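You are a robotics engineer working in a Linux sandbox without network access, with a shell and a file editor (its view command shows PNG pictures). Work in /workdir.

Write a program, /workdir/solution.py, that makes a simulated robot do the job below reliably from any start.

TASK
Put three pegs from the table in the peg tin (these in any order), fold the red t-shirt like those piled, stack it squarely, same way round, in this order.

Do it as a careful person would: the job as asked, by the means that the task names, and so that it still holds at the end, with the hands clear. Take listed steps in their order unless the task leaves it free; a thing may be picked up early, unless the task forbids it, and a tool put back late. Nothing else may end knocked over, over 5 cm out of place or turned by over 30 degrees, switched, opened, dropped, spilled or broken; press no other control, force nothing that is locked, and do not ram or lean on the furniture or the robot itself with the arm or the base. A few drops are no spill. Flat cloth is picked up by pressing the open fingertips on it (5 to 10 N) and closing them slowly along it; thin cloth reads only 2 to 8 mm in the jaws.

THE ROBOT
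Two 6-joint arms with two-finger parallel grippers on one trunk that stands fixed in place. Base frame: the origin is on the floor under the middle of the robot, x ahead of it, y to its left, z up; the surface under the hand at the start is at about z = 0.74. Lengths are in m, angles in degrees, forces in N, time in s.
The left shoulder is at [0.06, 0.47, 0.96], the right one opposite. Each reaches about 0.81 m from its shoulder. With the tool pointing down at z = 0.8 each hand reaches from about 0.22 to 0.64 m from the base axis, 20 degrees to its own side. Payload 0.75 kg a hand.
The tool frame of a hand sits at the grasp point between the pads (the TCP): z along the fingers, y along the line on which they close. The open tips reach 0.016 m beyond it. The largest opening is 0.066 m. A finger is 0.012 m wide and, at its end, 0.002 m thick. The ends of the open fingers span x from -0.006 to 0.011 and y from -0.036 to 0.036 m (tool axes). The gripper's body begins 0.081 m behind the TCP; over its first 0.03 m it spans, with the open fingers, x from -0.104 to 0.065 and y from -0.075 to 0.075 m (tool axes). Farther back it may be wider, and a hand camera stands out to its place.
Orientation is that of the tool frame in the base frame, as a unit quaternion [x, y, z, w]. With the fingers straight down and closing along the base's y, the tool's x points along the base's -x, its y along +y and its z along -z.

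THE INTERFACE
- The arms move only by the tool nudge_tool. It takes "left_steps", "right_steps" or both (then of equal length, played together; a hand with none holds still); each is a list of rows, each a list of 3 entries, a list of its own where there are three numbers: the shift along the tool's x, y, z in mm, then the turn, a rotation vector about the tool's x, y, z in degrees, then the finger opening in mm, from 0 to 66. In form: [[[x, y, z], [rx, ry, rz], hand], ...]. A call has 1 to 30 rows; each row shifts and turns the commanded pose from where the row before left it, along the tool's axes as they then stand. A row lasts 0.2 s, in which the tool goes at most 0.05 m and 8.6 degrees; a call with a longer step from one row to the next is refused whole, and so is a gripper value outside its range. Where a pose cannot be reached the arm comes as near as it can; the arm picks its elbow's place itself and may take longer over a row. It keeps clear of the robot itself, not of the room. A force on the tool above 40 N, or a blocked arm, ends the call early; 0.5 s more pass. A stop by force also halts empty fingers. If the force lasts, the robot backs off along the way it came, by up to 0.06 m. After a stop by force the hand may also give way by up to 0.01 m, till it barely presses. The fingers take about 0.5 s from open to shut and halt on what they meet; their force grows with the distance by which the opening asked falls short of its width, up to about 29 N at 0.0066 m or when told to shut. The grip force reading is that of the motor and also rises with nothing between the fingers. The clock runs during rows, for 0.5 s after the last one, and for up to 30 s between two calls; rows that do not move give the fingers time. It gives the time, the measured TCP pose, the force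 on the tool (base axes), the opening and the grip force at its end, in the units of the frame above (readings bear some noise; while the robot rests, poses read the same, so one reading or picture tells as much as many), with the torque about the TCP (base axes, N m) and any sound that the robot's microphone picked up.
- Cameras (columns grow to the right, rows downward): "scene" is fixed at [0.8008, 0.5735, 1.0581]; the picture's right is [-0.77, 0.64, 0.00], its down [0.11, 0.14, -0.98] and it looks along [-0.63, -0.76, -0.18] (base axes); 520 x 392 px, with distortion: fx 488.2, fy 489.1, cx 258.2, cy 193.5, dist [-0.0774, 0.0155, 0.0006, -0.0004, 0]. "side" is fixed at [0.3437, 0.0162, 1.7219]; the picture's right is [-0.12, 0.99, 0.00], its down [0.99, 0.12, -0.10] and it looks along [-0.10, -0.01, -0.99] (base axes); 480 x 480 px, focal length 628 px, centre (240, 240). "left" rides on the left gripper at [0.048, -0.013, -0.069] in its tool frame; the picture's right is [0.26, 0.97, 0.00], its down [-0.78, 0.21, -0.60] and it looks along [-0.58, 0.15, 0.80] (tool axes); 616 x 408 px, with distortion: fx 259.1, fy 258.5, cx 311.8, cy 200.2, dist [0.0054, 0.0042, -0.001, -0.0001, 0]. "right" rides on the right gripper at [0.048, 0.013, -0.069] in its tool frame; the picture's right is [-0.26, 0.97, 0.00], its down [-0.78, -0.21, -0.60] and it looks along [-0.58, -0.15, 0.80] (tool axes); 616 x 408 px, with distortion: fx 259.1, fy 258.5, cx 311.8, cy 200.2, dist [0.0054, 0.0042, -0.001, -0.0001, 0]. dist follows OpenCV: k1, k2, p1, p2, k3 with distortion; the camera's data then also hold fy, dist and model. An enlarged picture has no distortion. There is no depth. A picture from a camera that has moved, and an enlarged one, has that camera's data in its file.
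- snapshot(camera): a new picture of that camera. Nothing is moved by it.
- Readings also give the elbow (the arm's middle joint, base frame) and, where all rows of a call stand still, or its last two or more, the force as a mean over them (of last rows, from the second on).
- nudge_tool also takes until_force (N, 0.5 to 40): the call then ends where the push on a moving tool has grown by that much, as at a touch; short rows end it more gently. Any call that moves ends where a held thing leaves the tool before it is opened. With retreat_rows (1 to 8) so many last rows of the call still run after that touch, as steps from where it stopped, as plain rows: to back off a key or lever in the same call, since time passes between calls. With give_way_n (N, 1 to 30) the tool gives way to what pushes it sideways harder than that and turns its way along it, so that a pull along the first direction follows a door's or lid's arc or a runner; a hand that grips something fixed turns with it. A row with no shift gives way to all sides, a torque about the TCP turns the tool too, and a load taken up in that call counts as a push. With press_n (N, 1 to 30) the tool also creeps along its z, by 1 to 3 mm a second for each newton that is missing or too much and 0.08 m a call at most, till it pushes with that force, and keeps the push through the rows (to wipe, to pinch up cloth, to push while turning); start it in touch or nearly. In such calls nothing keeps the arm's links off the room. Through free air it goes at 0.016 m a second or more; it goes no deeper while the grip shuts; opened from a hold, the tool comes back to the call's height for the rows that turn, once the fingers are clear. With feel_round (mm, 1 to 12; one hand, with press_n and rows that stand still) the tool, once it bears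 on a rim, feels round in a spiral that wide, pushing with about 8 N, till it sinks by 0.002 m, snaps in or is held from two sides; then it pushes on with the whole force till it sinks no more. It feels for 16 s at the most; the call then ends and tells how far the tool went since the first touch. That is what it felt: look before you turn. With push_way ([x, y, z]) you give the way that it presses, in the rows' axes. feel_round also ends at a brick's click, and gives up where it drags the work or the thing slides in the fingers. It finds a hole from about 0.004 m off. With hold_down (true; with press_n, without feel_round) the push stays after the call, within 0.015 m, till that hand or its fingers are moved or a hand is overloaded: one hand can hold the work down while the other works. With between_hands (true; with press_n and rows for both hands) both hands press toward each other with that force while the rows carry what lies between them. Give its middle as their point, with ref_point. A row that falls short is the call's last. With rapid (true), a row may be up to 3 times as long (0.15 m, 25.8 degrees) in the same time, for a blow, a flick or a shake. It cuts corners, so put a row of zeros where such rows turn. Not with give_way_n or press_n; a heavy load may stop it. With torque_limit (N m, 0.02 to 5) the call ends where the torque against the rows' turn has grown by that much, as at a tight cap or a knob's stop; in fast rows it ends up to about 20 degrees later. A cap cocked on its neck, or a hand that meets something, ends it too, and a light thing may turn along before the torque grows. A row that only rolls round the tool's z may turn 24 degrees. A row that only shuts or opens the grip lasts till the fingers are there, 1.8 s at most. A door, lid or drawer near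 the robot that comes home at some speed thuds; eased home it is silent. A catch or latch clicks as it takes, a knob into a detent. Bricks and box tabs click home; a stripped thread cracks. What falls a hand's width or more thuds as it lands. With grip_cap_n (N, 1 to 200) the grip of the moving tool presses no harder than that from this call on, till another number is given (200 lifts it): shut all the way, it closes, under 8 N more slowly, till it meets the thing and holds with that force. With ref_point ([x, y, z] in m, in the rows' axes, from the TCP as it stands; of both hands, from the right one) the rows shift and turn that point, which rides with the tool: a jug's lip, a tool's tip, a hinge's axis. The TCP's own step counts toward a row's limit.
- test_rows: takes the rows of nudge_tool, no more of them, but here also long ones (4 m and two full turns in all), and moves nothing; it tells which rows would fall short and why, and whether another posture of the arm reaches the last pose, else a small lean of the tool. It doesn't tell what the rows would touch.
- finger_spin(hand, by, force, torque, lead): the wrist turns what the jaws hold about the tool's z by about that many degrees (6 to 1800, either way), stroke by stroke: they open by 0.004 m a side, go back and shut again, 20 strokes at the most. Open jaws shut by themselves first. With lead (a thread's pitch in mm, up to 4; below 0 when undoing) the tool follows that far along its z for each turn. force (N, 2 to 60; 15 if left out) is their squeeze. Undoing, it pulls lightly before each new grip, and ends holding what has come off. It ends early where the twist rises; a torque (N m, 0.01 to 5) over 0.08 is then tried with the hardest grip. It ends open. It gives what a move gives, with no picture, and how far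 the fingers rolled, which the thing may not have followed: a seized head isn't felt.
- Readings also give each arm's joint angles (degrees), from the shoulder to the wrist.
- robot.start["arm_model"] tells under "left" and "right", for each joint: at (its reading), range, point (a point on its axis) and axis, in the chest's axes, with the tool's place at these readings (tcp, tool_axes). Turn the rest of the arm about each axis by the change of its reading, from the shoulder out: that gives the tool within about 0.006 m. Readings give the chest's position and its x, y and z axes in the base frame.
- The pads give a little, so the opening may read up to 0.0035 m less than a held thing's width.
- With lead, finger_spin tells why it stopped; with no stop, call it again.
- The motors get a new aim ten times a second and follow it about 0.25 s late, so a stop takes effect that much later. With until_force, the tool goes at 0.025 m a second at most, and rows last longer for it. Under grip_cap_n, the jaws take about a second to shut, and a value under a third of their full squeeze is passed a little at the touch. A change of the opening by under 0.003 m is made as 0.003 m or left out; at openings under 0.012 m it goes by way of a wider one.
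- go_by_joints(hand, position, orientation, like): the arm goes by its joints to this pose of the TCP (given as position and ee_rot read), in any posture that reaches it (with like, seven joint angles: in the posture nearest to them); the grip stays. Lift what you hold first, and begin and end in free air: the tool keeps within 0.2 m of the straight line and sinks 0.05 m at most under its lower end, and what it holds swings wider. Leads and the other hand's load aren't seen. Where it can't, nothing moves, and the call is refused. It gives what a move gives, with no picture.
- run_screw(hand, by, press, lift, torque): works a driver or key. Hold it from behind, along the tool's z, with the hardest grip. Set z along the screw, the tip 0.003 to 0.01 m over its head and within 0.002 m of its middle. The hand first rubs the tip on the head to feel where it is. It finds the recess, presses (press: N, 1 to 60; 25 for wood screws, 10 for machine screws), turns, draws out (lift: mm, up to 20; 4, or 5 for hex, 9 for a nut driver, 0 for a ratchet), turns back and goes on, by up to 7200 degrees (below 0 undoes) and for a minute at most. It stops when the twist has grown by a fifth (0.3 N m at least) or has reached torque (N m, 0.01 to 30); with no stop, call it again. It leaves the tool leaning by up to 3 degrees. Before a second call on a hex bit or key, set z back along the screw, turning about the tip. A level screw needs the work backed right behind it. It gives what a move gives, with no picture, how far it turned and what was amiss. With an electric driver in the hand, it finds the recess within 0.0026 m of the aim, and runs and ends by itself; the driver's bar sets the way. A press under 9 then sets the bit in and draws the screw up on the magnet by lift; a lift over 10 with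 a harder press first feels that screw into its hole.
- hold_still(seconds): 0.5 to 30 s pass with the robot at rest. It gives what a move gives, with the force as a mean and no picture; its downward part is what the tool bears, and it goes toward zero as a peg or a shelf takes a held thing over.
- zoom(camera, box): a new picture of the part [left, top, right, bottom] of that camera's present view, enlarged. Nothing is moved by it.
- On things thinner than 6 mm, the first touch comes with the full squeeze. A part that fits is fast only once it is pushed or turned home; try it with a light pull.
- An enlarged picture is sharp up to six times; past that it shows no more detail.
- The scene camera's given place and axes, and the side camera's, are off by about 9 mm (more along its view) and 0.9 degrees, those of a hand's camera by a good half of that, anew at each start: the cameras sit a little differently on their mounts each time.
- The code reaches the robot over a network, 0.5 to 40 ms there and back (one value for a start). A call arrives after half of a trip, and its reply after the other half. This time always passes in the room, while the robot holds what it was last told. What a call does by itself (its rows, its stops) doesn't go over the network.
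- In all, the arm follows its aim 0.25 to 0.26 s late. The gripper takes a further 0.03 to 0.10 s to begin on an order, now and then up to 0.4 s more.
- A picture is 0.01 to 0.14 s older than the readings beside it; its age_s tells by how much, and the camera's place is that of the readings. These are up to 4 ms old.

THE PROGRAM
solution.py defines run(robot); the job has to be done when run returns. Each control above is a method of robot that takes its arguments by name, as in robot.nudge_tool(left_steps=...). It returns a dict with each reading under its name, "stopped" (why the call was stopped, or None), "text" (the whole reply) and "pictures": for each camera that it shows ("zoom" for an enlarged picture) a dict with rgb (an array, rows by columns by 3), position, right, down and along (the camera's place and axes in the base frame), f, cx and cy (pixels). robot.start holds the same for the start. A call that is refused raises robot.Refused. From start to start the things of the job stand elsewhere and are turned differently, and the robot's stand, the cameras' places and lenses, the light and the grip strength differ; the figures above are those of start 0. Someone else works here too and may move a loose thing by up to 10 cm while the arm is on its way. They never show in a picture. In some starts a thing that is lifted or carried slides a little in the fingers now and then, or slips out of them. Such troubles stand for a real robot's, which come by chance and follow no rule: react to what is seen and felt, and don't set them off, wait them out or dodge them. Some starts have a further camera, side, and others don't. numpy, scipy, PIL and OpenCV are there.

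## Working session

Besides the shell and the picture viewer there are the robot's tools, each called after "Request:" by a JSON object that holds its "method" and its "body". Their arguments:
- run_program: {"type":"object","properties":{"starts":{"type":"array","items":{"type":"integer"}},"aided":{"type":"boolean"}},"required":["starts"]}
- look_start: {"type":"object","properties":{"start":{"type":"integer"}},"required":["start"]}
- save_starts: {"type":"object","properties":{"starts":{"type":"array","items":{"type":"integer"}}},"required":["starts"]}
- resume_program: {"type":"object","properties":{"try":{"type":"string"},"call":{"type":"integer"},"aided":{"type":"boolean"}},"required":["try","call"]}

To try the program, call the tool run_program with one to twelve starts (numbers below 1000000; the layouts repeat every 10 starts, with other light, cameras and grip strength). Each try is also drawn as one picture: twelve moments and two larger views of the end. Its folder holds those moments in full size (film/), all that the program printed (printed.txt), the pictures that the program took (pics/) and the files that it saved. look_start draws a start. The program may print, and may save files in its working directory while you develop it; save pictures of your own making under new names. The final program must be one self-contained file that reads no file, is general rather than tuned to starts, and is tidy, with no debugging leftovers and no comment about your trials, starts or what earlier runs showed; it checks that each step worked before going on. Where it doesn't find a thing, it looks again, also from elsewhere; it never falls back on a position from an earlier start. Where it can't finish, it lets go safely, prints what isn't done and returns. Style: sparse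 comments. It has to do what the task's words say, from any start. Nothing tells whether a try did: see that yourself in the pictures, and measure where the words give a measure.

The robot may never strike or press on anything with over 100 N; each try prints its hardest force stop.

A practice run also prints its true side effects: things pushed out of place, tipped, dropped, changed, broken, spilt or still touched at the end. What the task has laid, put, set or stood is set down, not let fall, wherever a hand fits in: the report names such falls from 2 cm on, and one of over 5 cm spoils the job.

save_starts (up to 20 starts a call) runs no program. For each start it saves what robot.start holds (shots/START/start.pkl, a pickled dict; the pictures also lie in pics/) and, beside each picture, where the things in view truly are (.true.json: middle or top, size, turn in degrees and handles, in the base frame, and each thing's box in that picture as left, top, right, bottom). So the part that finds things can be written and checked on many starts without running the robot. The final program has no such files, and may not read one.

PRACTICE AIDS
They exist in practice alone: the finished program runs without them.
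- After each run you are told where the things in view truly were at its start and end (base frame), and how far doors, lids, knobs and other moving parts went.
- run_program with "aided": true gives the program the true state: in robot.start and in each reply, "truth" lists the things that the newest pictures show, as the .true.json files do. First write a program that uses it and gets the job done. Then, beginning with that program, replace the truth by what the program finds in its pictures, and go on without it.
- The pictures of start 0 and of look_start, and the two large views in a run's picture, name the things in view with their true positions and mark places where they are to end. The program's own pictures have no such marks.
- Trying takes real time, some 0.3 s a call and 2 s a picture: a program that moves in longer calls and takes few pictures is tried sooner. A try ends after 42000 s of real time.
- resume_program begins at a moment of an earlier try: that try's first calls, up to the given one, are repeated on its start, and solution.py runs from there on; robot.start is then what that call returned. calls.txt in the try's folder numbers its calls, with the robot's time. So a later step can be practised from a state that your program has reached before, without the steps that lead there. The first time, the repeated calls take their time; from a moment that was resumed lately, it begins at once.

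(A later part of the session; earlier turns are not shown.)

```bash
cd /workdir && cat src/b_vision.py
```

```text
# ---------------------------------------------------------------- pictures

CELL = 0.002
CORNER = np.array([0.92, 0.5])
ROWS, COLUMNS = 390, 650


def spot(cells):
    return CORNER - CELL * np.asarray(cells, float)


def cell(xy):
    return (CORNER - np.asarray(xy, float)) / CELL


SPOTS = spot(np.moveaxis(np.mgrid[:ROWS, :COLUMNS], 0, -1))


def disc(radius):
    return cv2.getStructuringElement(cv2.MORPH_ELLIPSE, (2 * radius + 1,) * 2)


def grow(mask, radius):
    step = cv2.dilate if radius > 0 else cv2.erode
    return step(mask.astype(np.uint8), disc(abs(radius))) > 0


def blur(image, sigma):
    return cv2.GaussianBlur(image.astype(np.float32), (0, 0), sigma)


def sample(image, xy):
    return ndimage.map_coordinates(image, np.moveaxis(cell(xy), -1, 0), order=1, mode="nearest")


def largest(mask):
    labels, count = ndimage.label(mask)
    return labels == 1 + np.bincount(labels[mask], minlength=count + 2)[1:].argmax()


class View:
    """A hand camera's picture, sorted into colours as they stand against the table's."""

    def __init__(self, picture, arm, reading):
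        self.arm, self.reading = arm, reading
        self.lens = np.array([[picture["f"], 0, picture["cx"]],
                              [0, picture.get("fy", picture["f"]), picture["cy"]], [0, 0, 1]])
        self.given = (np.array(picture["position"]), Rotation.from_matrix(
            np.array([picture["right"], picture["down"], picture["along"]]).T).as_matrix())
        self.offsets = np.zeros(6)
        self.settle()
        rgb = cv2.undistort(picture["rgb"], self.lens, np.array(picture.get("dist", [0.0] * 5)))
        self.grey = np.log(rgb.mean(2) + 6).astype(np.float32)
        red, green, blue = np.moveaxis(np.log(blur(rgb, 0.9) + 6), 2, 0)
        colour = np.dstack([red - green, green - blue, (red + green + blue) / 3])
        seen = self.flat(colour)[cell([0.8, 0])[0].astype(int):cell([0.22, 0])[0].astype(int)]
        seen = seen[::3, ::3].reshape(-1, 3)
        seen = seen[(seen[:, 2] > 4) & (seen[:, 2] < 5.45) & (norm(seen[:, :2] - [0.07, 0.14]) < 0.15)]
        wood = np.median(seen, 0) if len(seen) > 50 else np.array([0.07, 0.14, 5.0])
        warm, yellow, light = np.moveaxis(colour - wood, 2, 0)
        dull = (abs(warm) < 0.25) & (abs(yellow + 0.08) < 0.25)
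        self.clear = ~grow(grow((light < -2) | dull & (light < -0.85), -3), 7)
        self.red = (warm - yellow > 0.3) & (yellow < 0.12)
        self.blue = (warm + yellow < -0.5) & (warm < -0.12)
        self.yellow = (yellow - warm > 0.19) & (yellow > 0.15)
        self.tin = dull & (warm + yellow < -0.085) & (warm < -0.02)
        self.wood = (abs(warm) < 0.07) & (abs(yellow) < 0.11) & (abs(light) < 0.7) & ~self.tin

    def settle(self):
        """Puts the camera where the offsets say it is."""
        turn, shift = self.arm.bend(*self.reading)
        tool, mount = turn @ self.reading[1], self.arm.offsets[6:]
        self.place = turn @ self.given[0] + shift + tool @ mount[3:] + self.offsets[3:]
        self.axes = spin(self.offsets[:3] + tool @ mount[:3]) @ turn @ self.given[1]

    def flat(self, image, z=TABLE):
        """The image as it falls on the level plane at that height."""
        plane = np.array([[0, -CELL, CORNER[0]], [-CELL, 0, CORNER[1]], [0, 0, z]])
        plane[:, 2] -= self.place
        out = cv2.warpPerspective(image.astype(np.float32), self.lens @ self.axes.T @ plane,
                                  (COLUMNS, ROWS), flags=cv2.INTER_LINEAR | cv2.WARP_INVERSE_MAP)
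        out[SPOTS @ self.axes[:2, 2] < self.place @ self.axes[:, 2] - z * self.axes[2, 2] + 0.01] = 0
        return out

    def shows(self, mask, z=TABLE):
        steep = norm(SPOTS - self.place[:2]) < 2.2 * (self.place[2] - z)
        return (self.flat(mask, z) > 0.98) & steep

    def rays(self, xy):
        return (np.c_[xy, np.full(len(xy), TABLE)] - self.place) @ self.axes

    def hits(self, rays):
        """Where the rays meet the table, and how that moves with the arm's and the view's offsets."""
        rays = rays @ self.axes.T
        rays *= (TABLE - self.place[2]) / rays[:, 2:]
        slide = np.eye(3)[:2] - rays[:, :2, None] / rays[:, 2, None, None] * [0, 0, 1]
        change = np.concatenate([np.cross(rays[:, None], slide), slide], 2)
        points, axes = self.arm.joints(*self.reading)
        joints = np.c_[axes, np.cross(axes, self.place - points)].T
        return (self.place + rays)[:, :2], change @ np.c_[joints, np.kron(np.eye(2), self.reading[1]), np.eye(6)]

    def grain(self, sigma):
        mask = self.shows(grow(grow(self.wood, 1), -4) & self.clear).astype(np.float32)
        grey = self.flat(self.grey) * mask
        fine, coarse = (blur(grey, s) / (blur(mask, s) + 1e-4) for s in (sigma, 4 * sigma))
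        return (fine - coarse) * mask, mask


def match_grain(first, second, search, size=64):
    """Patches of the table in two views: their spots in each, and how sharply they agree."""
    def product(image, patch):
        return cv2.matchTemplate(image, patch, cv2.TM_CCORR)

    shared = cv2.blur(first[1] * second[1], (size, size))
    second = [np.pad(image, search) for image in second]
    shifts = np.moveaxis(np.mgrid[-search:search + 1, -search:search + 1], 0, -1).reshape(-1, 2)
    found = []
    for row in range(0, ROWS - size, size * 2 // 3):
        for col in range(0, COLUMNS - size, size * 2 // 3):
            if shared[row + size // 2, col + size // 2] < 0.4:
                continue
            a, a_mask = (image[row:row + size, col:col + size] for image in first)
            b, b_mask = (image[row:row + size + 2 * search, col:col + size + 2 * search] for image in second)
            score = product(b, a) / np.sqrt(np.maximum(product(b * b, a_mask) * product(b_mask, a * a), 1e-9))
            score = np.where(product(b_mask, a_mask) > 0.3 * size * size, score, 0).ravel()
            best, peak = shifts[score.argmax()], min(score.max(), 1)
            if peak < 0.55 or abs(best[0]) == search:
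                continue
            weight = np.exp((score - score.max()) / (0.05 * (1.05 - peak)))
            weight /= weight.sum()
            mean = weight @ shifts
            spread = (shifts - mean).T * weight @ (shifts - mean) + 0.15 * np.eye(2)
            spread[1, 1] += 4 * search ** 2 * (abs(best[1]) == search)
            y, x = best + search
            middle = np.argwhere(a_mask * b_mask[y:y + size, x:x + size]).mean(0) + [row, col]
            found.append((spot(middle), spot(middle + mean), np.linalg.cholesky(np.linalg.inv(spread)).T / CELL))
    return [np.array(column) for column in zip(*found)]


def calibrate(arms, views):
    """Finds the arms' offsets under which the table looks alike in all views; True if it does."""
    spread = np.r_[np.tile(np.r_[np.radians([0.7, 0.4, 0.4, 2, 2, 2.5, 0.4, 0.4, 0.4]), [0.0035] * 3], 2),
                   np.tile(np.r_[np.radians([0.12] * 3), [0.0006] * 3], len(views))]
    index = [np.r_[12 * arms.index(v.arm) + np.arange(12), 24 + 6 * k + np.arange(6)] for k, v in enumerate(views)]
    offsets = np.concatenate([thing.offsets for thing in arms + views])
    for sigma, search in ((2.2, 26), (1.6, 16), (1.1, 9), (0.8, 5)):
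        grains = [view.grain(sigma) for view in views]
        pairs = [(i, j, match_grain(grains[i], grains[j], search)) for i in range(len(views)) for j in range(i)]
        pairs = [(i, j, views[i].rays(m[0]), views[j].rays(m[1]), m[2]) for i, j, m in pairs if m]
        for tolerance in (12, 8, 6, 4, 3, 2, 2, 2):
            normal, slope, misses = np.diag(spread ** -2), offsets / spread ** 2, []
            for i, j, rays_i, rays_j, sharpness in pairs:
                (a, by_a), (b, by_b) = views[i].hits(rays_i), views[j].hits(rays_j)
                miss = np.einsum("nab,nb->na", sharpness, a - b)
                change = np.zeros((len(miss), 2, len(offsets)))
                change[..., index[i]] += sharpness @ by_a
                change[..., index[j]] -= sharpness @ by_b
                change = change.reshape(-1, len(offsets))
                weighted = change.T * np.repeat(0.25 / (1 + (norm(miss) / tolerance) ** 2), 2)
                normal += weighted @ change
                slope += weighted @ miss.ravel()
                misses.extend(norm(miss))
            offsets = offsets - np.linalg.solve(normal, slope)
            parts = np.split(offsets, np.r_[12, 24 + 6 * np.arange(len(views))])
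            for thing, part in zip(arms + views, parts):
                thing.offsets = part
            for view in views:
                view.settle()
    return len(misses) > 60 and np.percentile(misses, 75) < 1.0


def share(views, colour, z):
    """For each cell at that height: which share of the views that see it show the colour; and how many do."""
    seen = [view.shows(view.clear, z) for view in views]
    count = np.sum(seen, 0)
    shown = np.sum([view.flat(getattr(view, colour), z) * s for view, s in zip(views, seen)], 0)
    return (shown / np.maximum(count, 1)).astype(np.float32), count


def lattice(length, width, step):
    u, v = (np.linspace(-side / 2, side / 2, int(round(side / step)) + 1) for side in (length, width))
    return np.stack(np.meshgrid(u, v), -1).reshape(-1, 2)


def box_depth(points, length, width, rounding=0.0):
    """How far inside a box with round corners the points lie; below 0 outside."""
    over = abs(points) - [length / 2 - rounding, width / 2 - rounding]
    return rounding - norm(np.maximum(over, 0)) - np.minimum(over.max(-1), 0)


def refine(evidence, points, weights, place, reach=0.006):
    """The place near this one where the weighted points gather most evidence, and how much."""
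    scale = np.array([reach, reach, np.degrees(reach / norm(points).max())])
    best = minimize(lambda d: -weights @ sample(evidence, to_table(place + d * scale, points)), np.zeros(3),
                    method="Nelder-Mead",
                    options={"initial_simplex": np.r_[np.zeros((1, 3)), np.eye(3)], "xatol": 0.05, "fatol": 1})
    return place + best.x * scale, -best.fun


def search(evidence, points, weights, angles, allowed, shrink=2):
    """The same, among all the allowed cells and the angles."""
    small = blur(evidence, shrink / 2)[::shrink, ::shrink]
    half = int(norm(points).max() / CELL / shrink) + 2
    best = -np.inf, None
    for angle in angles:
        kernel = np.zeros((2 * half + 1,) * 2, np.float32)
        at = np.rint(half - to_table([0, 0, angle], points) / CELL / shrink).astype(int)
        np.add.at(kernel, tuple(at.T), weights)
        score = cv2.filter2D(small, -1, kernel, borderType=cv2.BORDER_CONSTANT)
        score[~allowed[::shrink, ::shrink]] = -1e9
        if score.max() > best[0]:
            best = score.max(), np.r_[spot(shrink * np.array(np.unravel_index(score.argmax(), score.shape))), angle]
    return refine(blur(evidence, 0.8), points, weights, best[1], CELL * shrink)


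def contrast(inside, outside):
    return inside / inside.sum() - outside / outside.sum()


# ---------------------------------------------------------------- things

PEG = np.array([0.08, 0.018, 0.016])
TIN = np.array([0.138, 0.108, 0.04])
TIN_FLOOR = TABLE + 0.004


def filled(xy):
    return cv2.fillPoly(np.zeros((ROWS, COLUMNS), np.uint8), [np.int32(np.rint(cell(xy)[:, ::-1]))], 1) > 0


def distance_to(mask):
    return cv2.distanceTransform(np.uint8(~mask), cv2.DIST_L2, 5) * CELL


def find_table(views):
    wood = largest(grow(share(views, "wood", TABLE)[0] > 0.55, -5))
    table = np.ones_like(wood)
    for axis in (0, 1):
        lines = np.ma.array(SPOTS[..., axis], mask=~wood)
        low, high = np.ma.median(lines.min(axis)), np.ma.median(lines.max(axis))
        table &= (SPOTS[..., axis] > low - 0.014) & (SPOTS[..., axis] < high + 0.014)
    return table


def find_pegs(views, tin, area, near=None):
    """The places of the pegs that lie in the area, outside the tin."""
    blue, _ = share(views, "blue", TABLE + 0.7 * PEG[2])
    evidence = np.maximum(2 * blue - 1, 0) * area * (box_depth(to_thing(tin, SPOTS), *TIN[:2]) < 0)
    wood = np.maximum(share(views, "wood", TABLE)[0], blue)
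    allowed = area if near is None else area & (norm(SPOTS - near[:2]) < 0.025)
    points = lattice(0.11, 0.046, 0.002)
    depth = box_depth(points, *PEG[:2])
    weights = contrast(depth > 0, depth < -0.003)
    pegs = []
    while allowed.any() and len(pegs) < (6 if near is None else 1):
        place, score = search(evidence, points, weights, range(0, 180, 12), allowed)
        if score < 0.42:
            break
        if near is not None or sample(wood, to_table(place, points[depth < -0.008])).mean() > 0.55:
            pegs.append(place)
        evidence[box_depth(to_thing(place, SPOTS), *PEG[:2]) > -0.004] = 0
    return pegs


def find_tin(views, area):
    """The tin's place by its colour, then by the bright line of its rim; None if it isn't seen."""
    z = TABLE + TIN[2]
    tin, count = share(views, "tin", z)
    wood, _ = share(views, "wood", z)
    points = lattice(0.19, 0.16, 0.004)
    depth = box_depth(points, *TIN[:2], 0.012)
    place, score = search(tin - wood, points, contrast(depth > 0, depth < 0), range(0, 180, 10), area, 3)
    if score < 0.6:
        return None
    seen = [view.shows(view.clear, z) for view in views]
    greys = [view.flat(view.grey, z) for view in views]
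    ridge = sum(np.clip(blur(g, 0.7) - blur(g, 2.5), -0.12, 0.12) * grow(s, -3) for g, s in zip(greys, seen))
    points = lattice(0.15, 0.12, 0.001)
    points = points[abs(box_depth(points, *TIN[:2], 0.012) - 0.001) < 0.0006]
    place, _ = search(ridge / np.maximum(count, 1), points, np.ones(len(points)) / len(points),
                      place[2] + np.arange(-12, 13, 2), norm(SPOTS - place[:2]) < 0.025, 1)
    return place


def tin_stays(before, now, tin):
    """Compares two views from one place: False if bare table shows where the tin was."""
    z = TABLE + TIN[2]
    was = grow(before.shows(before.tin & before.clear, z), -2) & (box_depth(to_thing(tin, SPOTS), *TIN[:2]) > -0.04)
    return (was & now.shows(now.wood & now.clear, z)).sum() < 0.06 * was.sum()


class Bundle:
    """The outline of a folded garment: its place (the angle along its length), size and height."""

    def __init__(self, mask, z):
        self.mask, self.z = mask, z
        middle, size, angle = cv2.minAreaRect(np.float32(SPOTS[mask]))
        self.place = np.r_[middle, angle + 90 * (size[1] > size[0])]
        self.length, self.width = max(size) + CELL, min(size) + CELL

    def follow(self, seen):
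        self.place = np.r_[seen.place[:2], wrap(seen.place[2], self.place[2], 90)]
        self.mask = box_depth(to_thing(self.place, SPOTS), self.length, self.width) > 0


def outline(views, colour, area, z, level=0.7):
    return largest(grow(grow((share(views, colour, z)[0] > level) & area, -2), 2))


def agreed_height(views, colour, area, heights):
    """The height at which the views agree best on the outline of the coloured thing."""
    def doubt(z):
        part, _ = share(views, colour, z)
        return (part * (1 - part))[area].sum()
    return min(heights, key=doubt)


def find_pile(views, area):
    """The top shirt of the pile, with the angle toward its collar; None if it isn't seen."""
    rough = outline(views, "yellow", area, TABLE + 0.03)
    if rough.sum() * CELL ** 2 < 0.025:
        return None
    around = grow(rough, 20)
    z = agreed_height(views, "yellow", around, TABLE + np.arange(0.01, 0.08, 0.004))
    pile = Bundle(outline(views, "yellow", around, z), z + 0.008)
    if pile.mask.sum() * CELL ** 2 < 0.85 * pile.length * pile.width:
        return None
    along, across = np.moveaxis(to_thing(pile.place, SPOTS), -1, 0)
    seams = []
    for view in views:
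        grey = view.flat(view.grey, pile.z)
        seen = grow(view.shows(view.clear & view.yellow, pile.z), -4) & (abs(across) < 0.3 * pile.width)
        lines = (blur(grey, 0.7) - blur(grey, 2)) ** 2
        ends = [lines[seen & (end * along > 0.25 * pile.length)] for end in (1, -1)]
        if min(map(len, ends)) > 300:
            seams.append(np.log(ends[0].mean() / ends[1].mean()))
    if not seams:
        return None
    pile.place[2] = wrap(pile.place[2] + 180 * (np.mean(seams) < 0))
    return pile
```

```bash
cd /workdir && cat src/c_pegs.py
```

```text
# ---------------------------------------------------------------- the table's things

TOUR = [{"left": (0.26, 0.15, 1.07, 0, -8), "right": (0.26, -0.15, 1.07, 0, -8)},
        {"left": (0.33, 0.28, 1.00, -65, 0), "right": (0.30, -0.42, 1.04, 0, -15)},
        {"left": (0.47, 0.16, 1.00, -90, 5), "right": (0.46, -0.36, 1.03, 60, 0)},
        {"left": (0.42, 0.12, 0.95, -30, 0), "right": (0.40, -0.20, 1.00, -45, 0)},
        {"left": (0.30, 0.24, 1.08, -30, -12), "right": (0.42, -0.26, 1.03, 15, -18)}]
OVERVIEW = {"left": (0.27, 0.11, 1.07, 0, -8), "right": (0.27, -0.23, 1.07, 0, -8)}


class Room:
    """The robot and what it knows of the table."""

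    def __init__(self, robot):
        self.body = Body(robot)
        self.table = self.pile = self.tin = self.tin_view = self.tin_home = None
        self.pegs = []

    def survey(self):
        body = self.body
        body.move(leg(grip=dict.fromkeys(HANDS, OPEN), rows=2))
        views = body.look()
        for shift in (0, 0.06, -0.03):
            for stop in TOUR:
                body.move(leg({h: pose((x + shift, y), z - abs(shift), yaw, lean)
                               for h, (x, y, z, yaw, lean) in stop.items()}, dict.fromkeys(HANDS, OPEN)))
                views += body.look()
            if calibrate(list(body.arm.values()), views):
                self.table = find_table(views)
                self.pile = find_pile(views, self.table)
                self.tin = find_tin(views, self.table)
                if self.pile is not None and self.tin is not None:
                    self.pegs = find_pegs(views, self.tin, self.free())
                    return
            views = views[-4:]
        raise GiveUp("the tin and the pile weren't found")

    def free(self):
        return self.table & ~grow(self.pile.mask, 9)

    def lookout(self, hand, xy, turn=0.0):
        """A pose from which the hand's camera sees that spot between the open fingers."""
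        arm = self.body.arm[hand]
        yaw = arm.heading(xy) + turn
        for back in np.arange(0.1, 0.6, 0.03):
            lean = np.clip(np.degrees(np.arctan2(back, 0.33)) - 32, -15, 20)
            p = pose(xy[:2] - back * way(yaw), TABLE + 0.28, yaw, lean)
            p[0] = max(p[0], 0.25)
            if arm.reaches(p):
                break
        return p

    def stand_by(self, xy):
        """A pose for the left hand from which it watches the right one work."""
        place = np.array([0.3 + 0.4 * max(xy[0] - 0.3, 0), max(xy[1] + 0.3, 0.17)])
        return pose(place, TABLE + 0.3, bearing(xy[:2] - place), 0)

    def look_from(self, poses):
        self.body.travel(poses, {h: OPEN for h in poses if self.body.grip[h] > 0})
        return self.body.look()

    def update_tin(self, views):
        tin = find_tin(views, self.table & (norm(SPOTS - self.tin[:2]) < 0.16))
        if tin is not None:
            self.tin = np.r_[tin[:2], wrap(tin[2], self.tin[2], 180)]
        return tin is not None

    def seek_tin(self):
        views = []
        for turn in (0, -40, 40):
            before = self.tin
            views += self.look_from({"right": self.lookout("right", self.tin, turn), "left": self.stand_by(self.tin)})
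            self.tin_view = views[-2]
            if self.update_tin(views) and (norm(self.tin[:2] - before[:2]) < 0.02 or turn):
                return views
        self.survey()
        return views

    # ------------------------------------------------------------ pegs

    def stow_pegs(self, count=3):
        self.seek_tin()
        spare = max(len(self.pegs) - count, 0)
        slots, missed, checked = [], [], False
        for _ in range(6 * count):
            if not self.pegs or len(slots) >= count and len(self.pegs) <= spare:
                if checked:
                    break
                self.seek_pegs(thorough=len(slots) < count)
                checked = True
                continue
            peg = min(self.pegs, key=lambda p: (sum(norm(p[:2] - m[:2]) < 0.03 for m in missed),
                                                -self.finger_room(p), norm(p[:2] - self.tin[:2])))
            self.pegs = [p for p in self.pegs if p is not peg]
            held, checked = self.pick_peg(peg, self.peg_slot(slots)[0]), False
            if held is None or not self.place_peg(held, slots):
                missed.append(peg)
                self.seek_pegs()
                self.pegs = [p for p in self.pegs if sum(norm(p[:2] - m[:2]) < 0.03 for m in missed) < 4]
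        return len(slots) >= count and len(self.pegs) <= spare or checked and not self.pegs and bool(missed)

    def seek_pegs(self, thorough=False):
        views = self.seek_tin()
        for stop in TOUR if thorough else [OVERVIEW]:
            views += self.look_from({h: pose((x, y), z, yaw, lean) for h, (x, y, z, yaw, lean) in stop.items()})
        self.pegs = find_pegs(views, self.tin, self.free())

    def finger_room(self, peg):
        fingers = to_table(peg, [[0, 0.02], [0, -0.02]])
        gaps = [-box_depth(to_thing(p, fingers), *PEG[:2]).max() for p in self.pegs if p is not peg]
        return min(gaps + [-box_depth(to_thing(self.tin, fingers), *TIN[:2]).max() - 0.01, 0.015])

    def peg_slot(self, taken):
        """The best pose to let a peg go in, and its place in the tin, beside those taken."""
        arm, inner = self.body.arm["right"], TIN[:2] - 0.01
        body = lattice(PEG[0], PEG[1], 0.018)
        best = -np.inf, None, None
        for angle in range(0, 360, 15):
            yaw = wrap(self.tin[2] + angle)
            least = arm.leaning(self.tin[:2] - 0.02 * way(yaw), TIN_FLOOR + 0.01, yaw)
            if least is None or abs(wrap(yaw - arm.heading(self.tin))) > 100:
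                continue
            for xy in lattice(0.048, 0.048, 0.008):
                slot = np.r_[xy, angle]
                points = to_table(slot, body)
                score = min(box_depth(points, *inner).min(), 0.012)
                for other in taken:
                    score -= 0.3 * max(box_depth(to_thing(other, points), *PEG[:2]).max() + 0.004, 0)
                    score -= 0.3 * max(0.022 - norm(other[:2] - xy), 0)
                if len(taken) < 2:
                    score += 0.15 * min(abs(to_thing(slot, [0, 0])[1]), 0.021)
                if score < best[0]:
                    continue
                p = arm.leaning(to_table(self.tin, xy), TIN_FLOOR + 0.01, yaw, norm(least[4:]))
                if p is not None:
                    lean = norm(p[4:])
                    back = 0.028 * np.tan(np.radians(lean)) + 0.01
                    fingers = to_table(slot, [[-back, 0.024], [-back, -0.024], [0.01, 0.024], [0.01, -0.024]])
                    score += min(box_depth(fingers, *inner).min() - 0.004, 0) - 0.0002 * lean
                    if score > best[0]:
                        best = score, p, slot
        if best[1] is None:
            raise GiveUp("the tin is out of reach")
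        return best[1:]

    def peg_grip(self, peg, lean):
        """A clear pose to take the peg in, leaning as nearly as may be as it will over the tin."""
        arm = self.body.arm["right"]
        yaw = wrap(peg[2], arm.heading(peg), 180)
        leans = [t * way(yaw) for t in (25, 15) if t < lean + 5] + [(0, 0)]
        for tilt in leans + [(-10, 0), (-20, 0), (-30, 0)]:
            p = np.r_[peg[:2], TABLE, yaw, tilt]
            p[4:] = arm.eased(p - [0.008, 0, 0, 0, 0, 0])[4:]
            p[2] += 0.005 + abs(to_thing([0, 0, yaw], p[4:])) @ [0.00014, 0.00022]
            lower = p - [0.008, 0, 0.01, 0, 0, 0]
            if arm.reaches(p) and self.body.can(leg({"right": raised(lower, TABLE + 0.1)}), leg({"right": lower})):
                return p
        return None

    def pick_peg(self, peg, slot):
        """Takes the peg up; gives the lean that it is held with, or None."""
        body = self.body
        if body.aim("right")[2] < TABLE + 0.09:
            body.move(leg({"right": raised(body.aim("right"), TABLE + 0.1)}))
        grip = self.peg_grip(peg, norm(slot[4:]))
        if grip is None:
            return None
        body.travel({"right": raised(grip, TABLE + 0.06), "left": self.stand_by(self.tin)}, {"right": OPEN})
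        seen = find_pegs(body.look(["right"]), self.tin, self.free(), peg)
        if not seen or abs(wrap(seen[0][2] - peg[2], 0, 180)) > 25:
            return None
        grip = np.r_[seen[0][:2], grip[2], wrap(seen[0][2], grip[3], 180), grip[4:]] + body.lag("right")
        arrived = body.move(leg({"right": grip + 0.024 * UP}, {"right": 36}, rows=2),
                            leg({"right": grip}, speed=0.05))
        if arrived and body.at("right")[2] < TABLE + 0.016:
            body.move(leg(grip={"right": 0}, rows=3), leg(rows=2), leg({"right": grip + 0.04 * UP}, speed=0.1))
            if 0.009 < body.width("right") < 0.026:
                return grip[4:] @ way(grip[3])
            body.move(leg({"right": grip + 0.004 * UP}, speed=0.1))
        body.move(leg(grip={"right": 36}))
        return None

    def place_peg(self, lean, slots):
        body = self.body
        for _ in range(3):
            goal, slot = self.peg_slot(slots)
            droop = PEG[0] / 2 * np.sin(np.radians(abs(norm(goal[4:]) - lean)))
            over = raised(goal, TABLE + TIN[2] + 0.035 + droop)
            way_there = np.linspace(body.aim("right"), over, 20)
            blocked = ((box_depth(to_thing(self.tin, way_there[:, :2]), *TIN[:2]) > -0.075)
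                       | (sample(distance_to(self.pile.mask), way_there[:, :2]) < 0.075))
            rise = way_there[max(blocked.argmax() - 1, 0)]
            low = max(body.aim("right")[2], TABLE + 0.04 + droop * blocked.argmax() / 20)
            body.move(leg({"right": raised(rise, low), "left": self.stand_by(self.tin)}),
                      leg({"right": raised(rise, over[2] + 0.01)}))
            if body.width("right") < 0.009 or tin_stays(self.tin_view, *body.look(["left"]), self.tin):
                break
            self.seek_tin()
        else:
            goal, slot = self.peg_slot(slots)
            over = raised(goal, over[2])
        body.move(leg({"right": over + 0.01 * UP}), leg({"right": over - 0.012 * UP}))
        if body.width("right") < 0.009:
            body.move(leg(grip={"right": 36}))
            return False
        goal = goal + 0.7 * droop * UP + body.lag("right")
        body.move(leg({"right": goal}, speed=0.06))
        body.move(leg(grip={"right": 1000 * body.width("right") + 9}), leg(rows=1),
                  leg({"right": raised(goal, TABLE + 0.11)}, speed=0.12))
        slots.append(slot)
        return True

    # ------------------------------------------------------------ the tin

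    def tin_room(self, taken):
        """For each spot, the gap that the tin would leave there to what is taken."""
        half = int(norm(TIN[:2]) / 2 / CELL) + 1
        offsets = CELL * np.moveaxis(np.mgrid[-half:half + 1, -half:half + 1], 0, -1)
        shape = box_depth(to_thing([0, 0, self.tin[2]], offsets), *TIN[:2], 0.012) > 0
        return distance_to(cv2.dilate(np.uint8(taken), np.uint8(shape)) > 0)

    def park_tin(self, area):
        """Slides the tin out of that area."""
        for _ in range(3):
            self.seek_tin()
            room = self.tin_room(area)
            if sample(room, self.tin[None, :2])[0] > 0:
                return
            if self.tin_home is None:
                self.tin_home = self.tin
            cost = (norm(SPOTS - self.tin[:2]) + 3 * np.maximum(self.body.arm["right"].radius(SPOTS) - 0.66, 0)
                    + 30 * np.maximum(0.012 - room, 0)
                    + 10 * np.maximum(0.045 - self.tin_room(self.pile.mask), 0)
                    + 50 * np.maximum(0.02 - self.tin_room(~self.table), 0))
            self.slide_tin(np.r_[spot(np.unravel_index(cost.argmin(), cost.shape)), self.tin[2]], self.pile.mask)

    def return_tin(self):
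        for _ in range(4):
            if self.tin_home is None:
                break
            views = self.seek_tin()
            turn = wrap(self.tin_home[2] - self.tin[2], 0, 180)
            if norm(self.tin[:2] - self.tin_home[:2]) < 0.02 and abs(turn) < 12:
                self.tin_home = None
            else:
                taken = self.pile.mask | outline(views, "red", self.table, TABLE + 0.02)
                self.slide_tin(np.r_[self.tin_home[:2], self.tin[2] + turn], taken)
        return self.tin_home is None

    def slide_tin(self, goal, taken):
        body, arm = self.body, self.body.arm["right"]
        room = self.tin_room(taken)

        def route_cost(via):
            points = np.r_[np.linspace(self.tin[:2], via, 15), np.linspace(via, goal[:2], 15)]
            return (norm(via - self.tin[:2]) + norm(goal[:2] - via) + 0.1 * arm.radius(via)
                    + 20 * np.maximum(0.025 - sample(room, points), 0).mean())

        middle = (self.tin + goal) / 2
        route = [self.tin, np.r_[min(middle[:2] + lattice(0.24, 0.24, 0.02), key=route_cost), middle[2]], goal]
        grips = []
        for wall in (0, 90, 180, 270):
            out = TIN[wall % 180 // 90] / 2 - 0.002
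            for along in (0, 0.015, -0.015, 0.03, -0.03):
                xy = to_table([0, 0, wall], [out, along])
                yaw = wrap(self.tin[2] + wall + 90, arm.heading(self.tin), 180) - self.tin[2]
                for lean in range(0, 42, 4):
                    poses = [pose(to_table(p, xy), TABLE + TIN[2] - 0.016, p[2] + yaw, lean) for p in route]
                    if all(arm.reaches(p) for p in poses):
                        grips.append((lean + 150 * abs(along), poses))
                        break
        if not grips:
            raise GiveUp("the tin can't be reached to move it")
        first, via, last = min(grips, key=lambda g: g[0])[1]
        body.travel({"right": first + 0.04 * UP}, {"right": OPEN})
        before = self.tin
        if not tin_stays(self.tin_view, *body.look(["left"]), self.tin):
            return
        first = first + body.lag("right") + 0.004 * UP
        if body.move(leg({"right": first + 0.03 * UP}, {"right": 30}, rows=2), leg({"right": first}, speed=0.06)):
            body.move(leg(grip={"right": 0}, rows=3), leg(rows=2))
            if 0.001 < body.width("right") < 0.012:
                if body.move(leg({"right": via + 0.003 * UP}, speed=0.12), leg({"right": last + 0.003 * UP}, speed=0.12),
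                             leg({"right": last})):
                    self.tin = goal
                else:
                    self.tin = np.r_[body.at("right")[:2] + before[:2] - first[:2], before[2]]
        body.move(leg(grip={"right": 24}), leg({"right": raised(body.aim("right"), TABLE + 0.1)}, speed=0.12))

    # ------------------------------------------------------------ the pile

    def seek_pile(self, colour="yellow"):
        """Looks where the pile stands now, by the colour of its top shirt."""
        pile, views = self.pile, []
        z = pile.z - 0.008 if colour == "yellow" else pile.z + 0.018
        for turn in (-35, 35, 0):
            views += self.look_from({"right": self.lookout("right", pile.place, turn), "left": self.stand_by(pile.place)})
            mask = outline(views, colour, self.table & (norm(SPOTS - pile.place[:2]) < 0.28), z)
            if mask.sum() * CELL ** 2 > 0.6 * pile.length * pile.width and turn >= 0:
                pile.follow(Bundle(mask, z))
                return views
        raise GiveUp("the pile wasn't found again")

    def pile_lane(self, goal):
        """The area that the pile and the pushing hand take up on their way there."""
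        corners = lattice(self.pile.length + 0.04, self.pile.width + 0.08, 0.05)
        points = np.concatenate([to_table(place, corners) for place in (self.pile.place, goal)])
        return filled(cv2.convexHull(np.float32(points))[:, 0])

    def pushes(self, places, step):
        """Pushes from the places, as rows of side, length and turn; where each ends; and its cost."""
        strokes = np.mgrid[0:360:90, step:0.37:step, -24:25:4].reshape(3, -1).T
        side, length, turn = strokes[abs(strokes[:, 2]) <= 220 * strokes[:, 1]].T
        xy, angle = places[..., None, :2], places[..., None, 2]
        ends = np.concatenate([xy + length[:, None] * way(angle + side + turn / 2), (angle + turn)[..., None]], -1)
        depth = np.where(side % 180, self.pile.width, self.pile.length) / 2
        behind = xy - (depth + 0.03)[:, None] * way(angle + side)
        awkward = ((np.minimum(*(arm.radius(behind) for arm in self.body.arm.values())) > 0.59)
                   | (behind[..., 0] < BASE_EDGE) | (ends[..., 0] < BASE_EDGE + 0.4 * self.pile.length))
        return np.c_[side, length, turn], ends, 0.2 + length + 0.0003 * abs(turn) / length + 10 * awkward

    def push_poses(self, stroke, room):
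        """A hand and its poses for that push, the first just short of the pile; None if neither can."""
        pile, (side, length, turn) = self.pile, stroke
        tips = np.array([-(pile.width if side % 180 else pile.length) / 2 - 0.009, -0.009 * np.radians(turn) / length])
        places = [np.r_[pile.place[:2] + t * length * way(pile.place[2] + side + t * turn / 2),
                        pile.place[2] + side + t * turn] for t in np.linspace(0, 1, 7)]
        taken = np.r_[to_thing([0, 0, side], lattice(pile.length, pile.width, 0.03)),
                      lattice(0.03, 0.08, 0.015) + tips - [0.025, 0]]
        gaps = [sample(room, to_table(place, taken)).min() for place in places]
        if gaps[0] <= 0 or min(gaps) < min(0.008, gaps[0] - 0.002):
            return None
        route = [np.r_[to_table(place, tips - [0.02 * (k == 0), 0]), place[2]] for k, place in enumerate(places)]
        for lean in (22, 16, 28, 34, 10, 5, 0):
            for hand in HANDS[::-1]:
                arm = self.body.arm[hand]
                for roll in (0, 180):
                    roll = wrap(route[0][2] + roll, arm.heading(route[0])) - route[0][2]
                    poses = [pose(p, TABLE + 0.009, p[2] + roll, lean, p[2]) for p in route]
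                    if all(arm.reaches(p) and p[4] <= base_lean(p) for p in poses):
                        return hand, poses
        return None

    def plan_push(self, goal, tolerance, room):
        """The first of one or two pushes that bring the pile nearer the goal: its end, hand and poses."""
        def miss(places):
            return 0.25 * np.maximum(norm((places - goal) / tolerance) - 0.6, 0)

        strokes, ends, cost = self.pushes(self.pile.place, 0.01)
        strokes, ends, cost = strokes[cost < 5], ends[cost < 5], cost[cost < 5]
        _, later, more = self.pushes(ends, 0.02)
        cost += np.minimum(miss(ends), (more + miss(later)).min(1))
        for k in np.argsort(cost)[:150]:
            push = cost[k] < miss(self.pile.place) and self.push_poses(strokes[k], room)
            if push:
                return ends[k], *push
        return None

    def slide_pile(self, goal, tolerance, colour="yellow", taken=False):
        """Pushes the pile to the goal with open fingertips; gives how many tolerances off it is left."""
        body, pile = self.body, self.pile
        room = distance_to(taken | (box_depth(to_thing(self.tin, SPOTS), *TIN[:2]) > 0))
        for _ in range(5):
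            say('PILE', pile.place, 'goal', goal, 'miss', norm((pile.place - goal) / tolerance))
            push = self.plan_push(goal, tolerance, room)
            if push is None:
                break
            end, hand, poses = push
            say('PUSH', hand, end, poses[0], poses[-1])
            other = HANDS[hand == "left"]
            body.travel({hand: poses[0] + 0.02 * UP, other: pose((0.3, 0.3 * SIDE[other]), 1.05, 0)},
                        {hand: OPEN}, TABLE + 0.12)
            body.move(leg({hand: poses[0] + body.lag(hand)}, speed=0.08))
            for part in (poses[1:2], poses[2:4], poses[4:]):
                if not body.move(*[leg({hand: p + body.lag(hand)}, speed=0.1) for p in part]):
                    break
            here, back = body.aim(hand), np.r_[-0.02 * unit((poses[-1] - poses[-2])[:2]), 0.01, 0, 0, 0]
            body.move(leg({hand: here + back}, speed=0.1), leg({hand: here + 2 * back + 0.09 * UP}))
            pile.place = end
            self.seek_pile(colour)
            mark('pushed')
        return norm((pile.place - goal) / tolerance)
```

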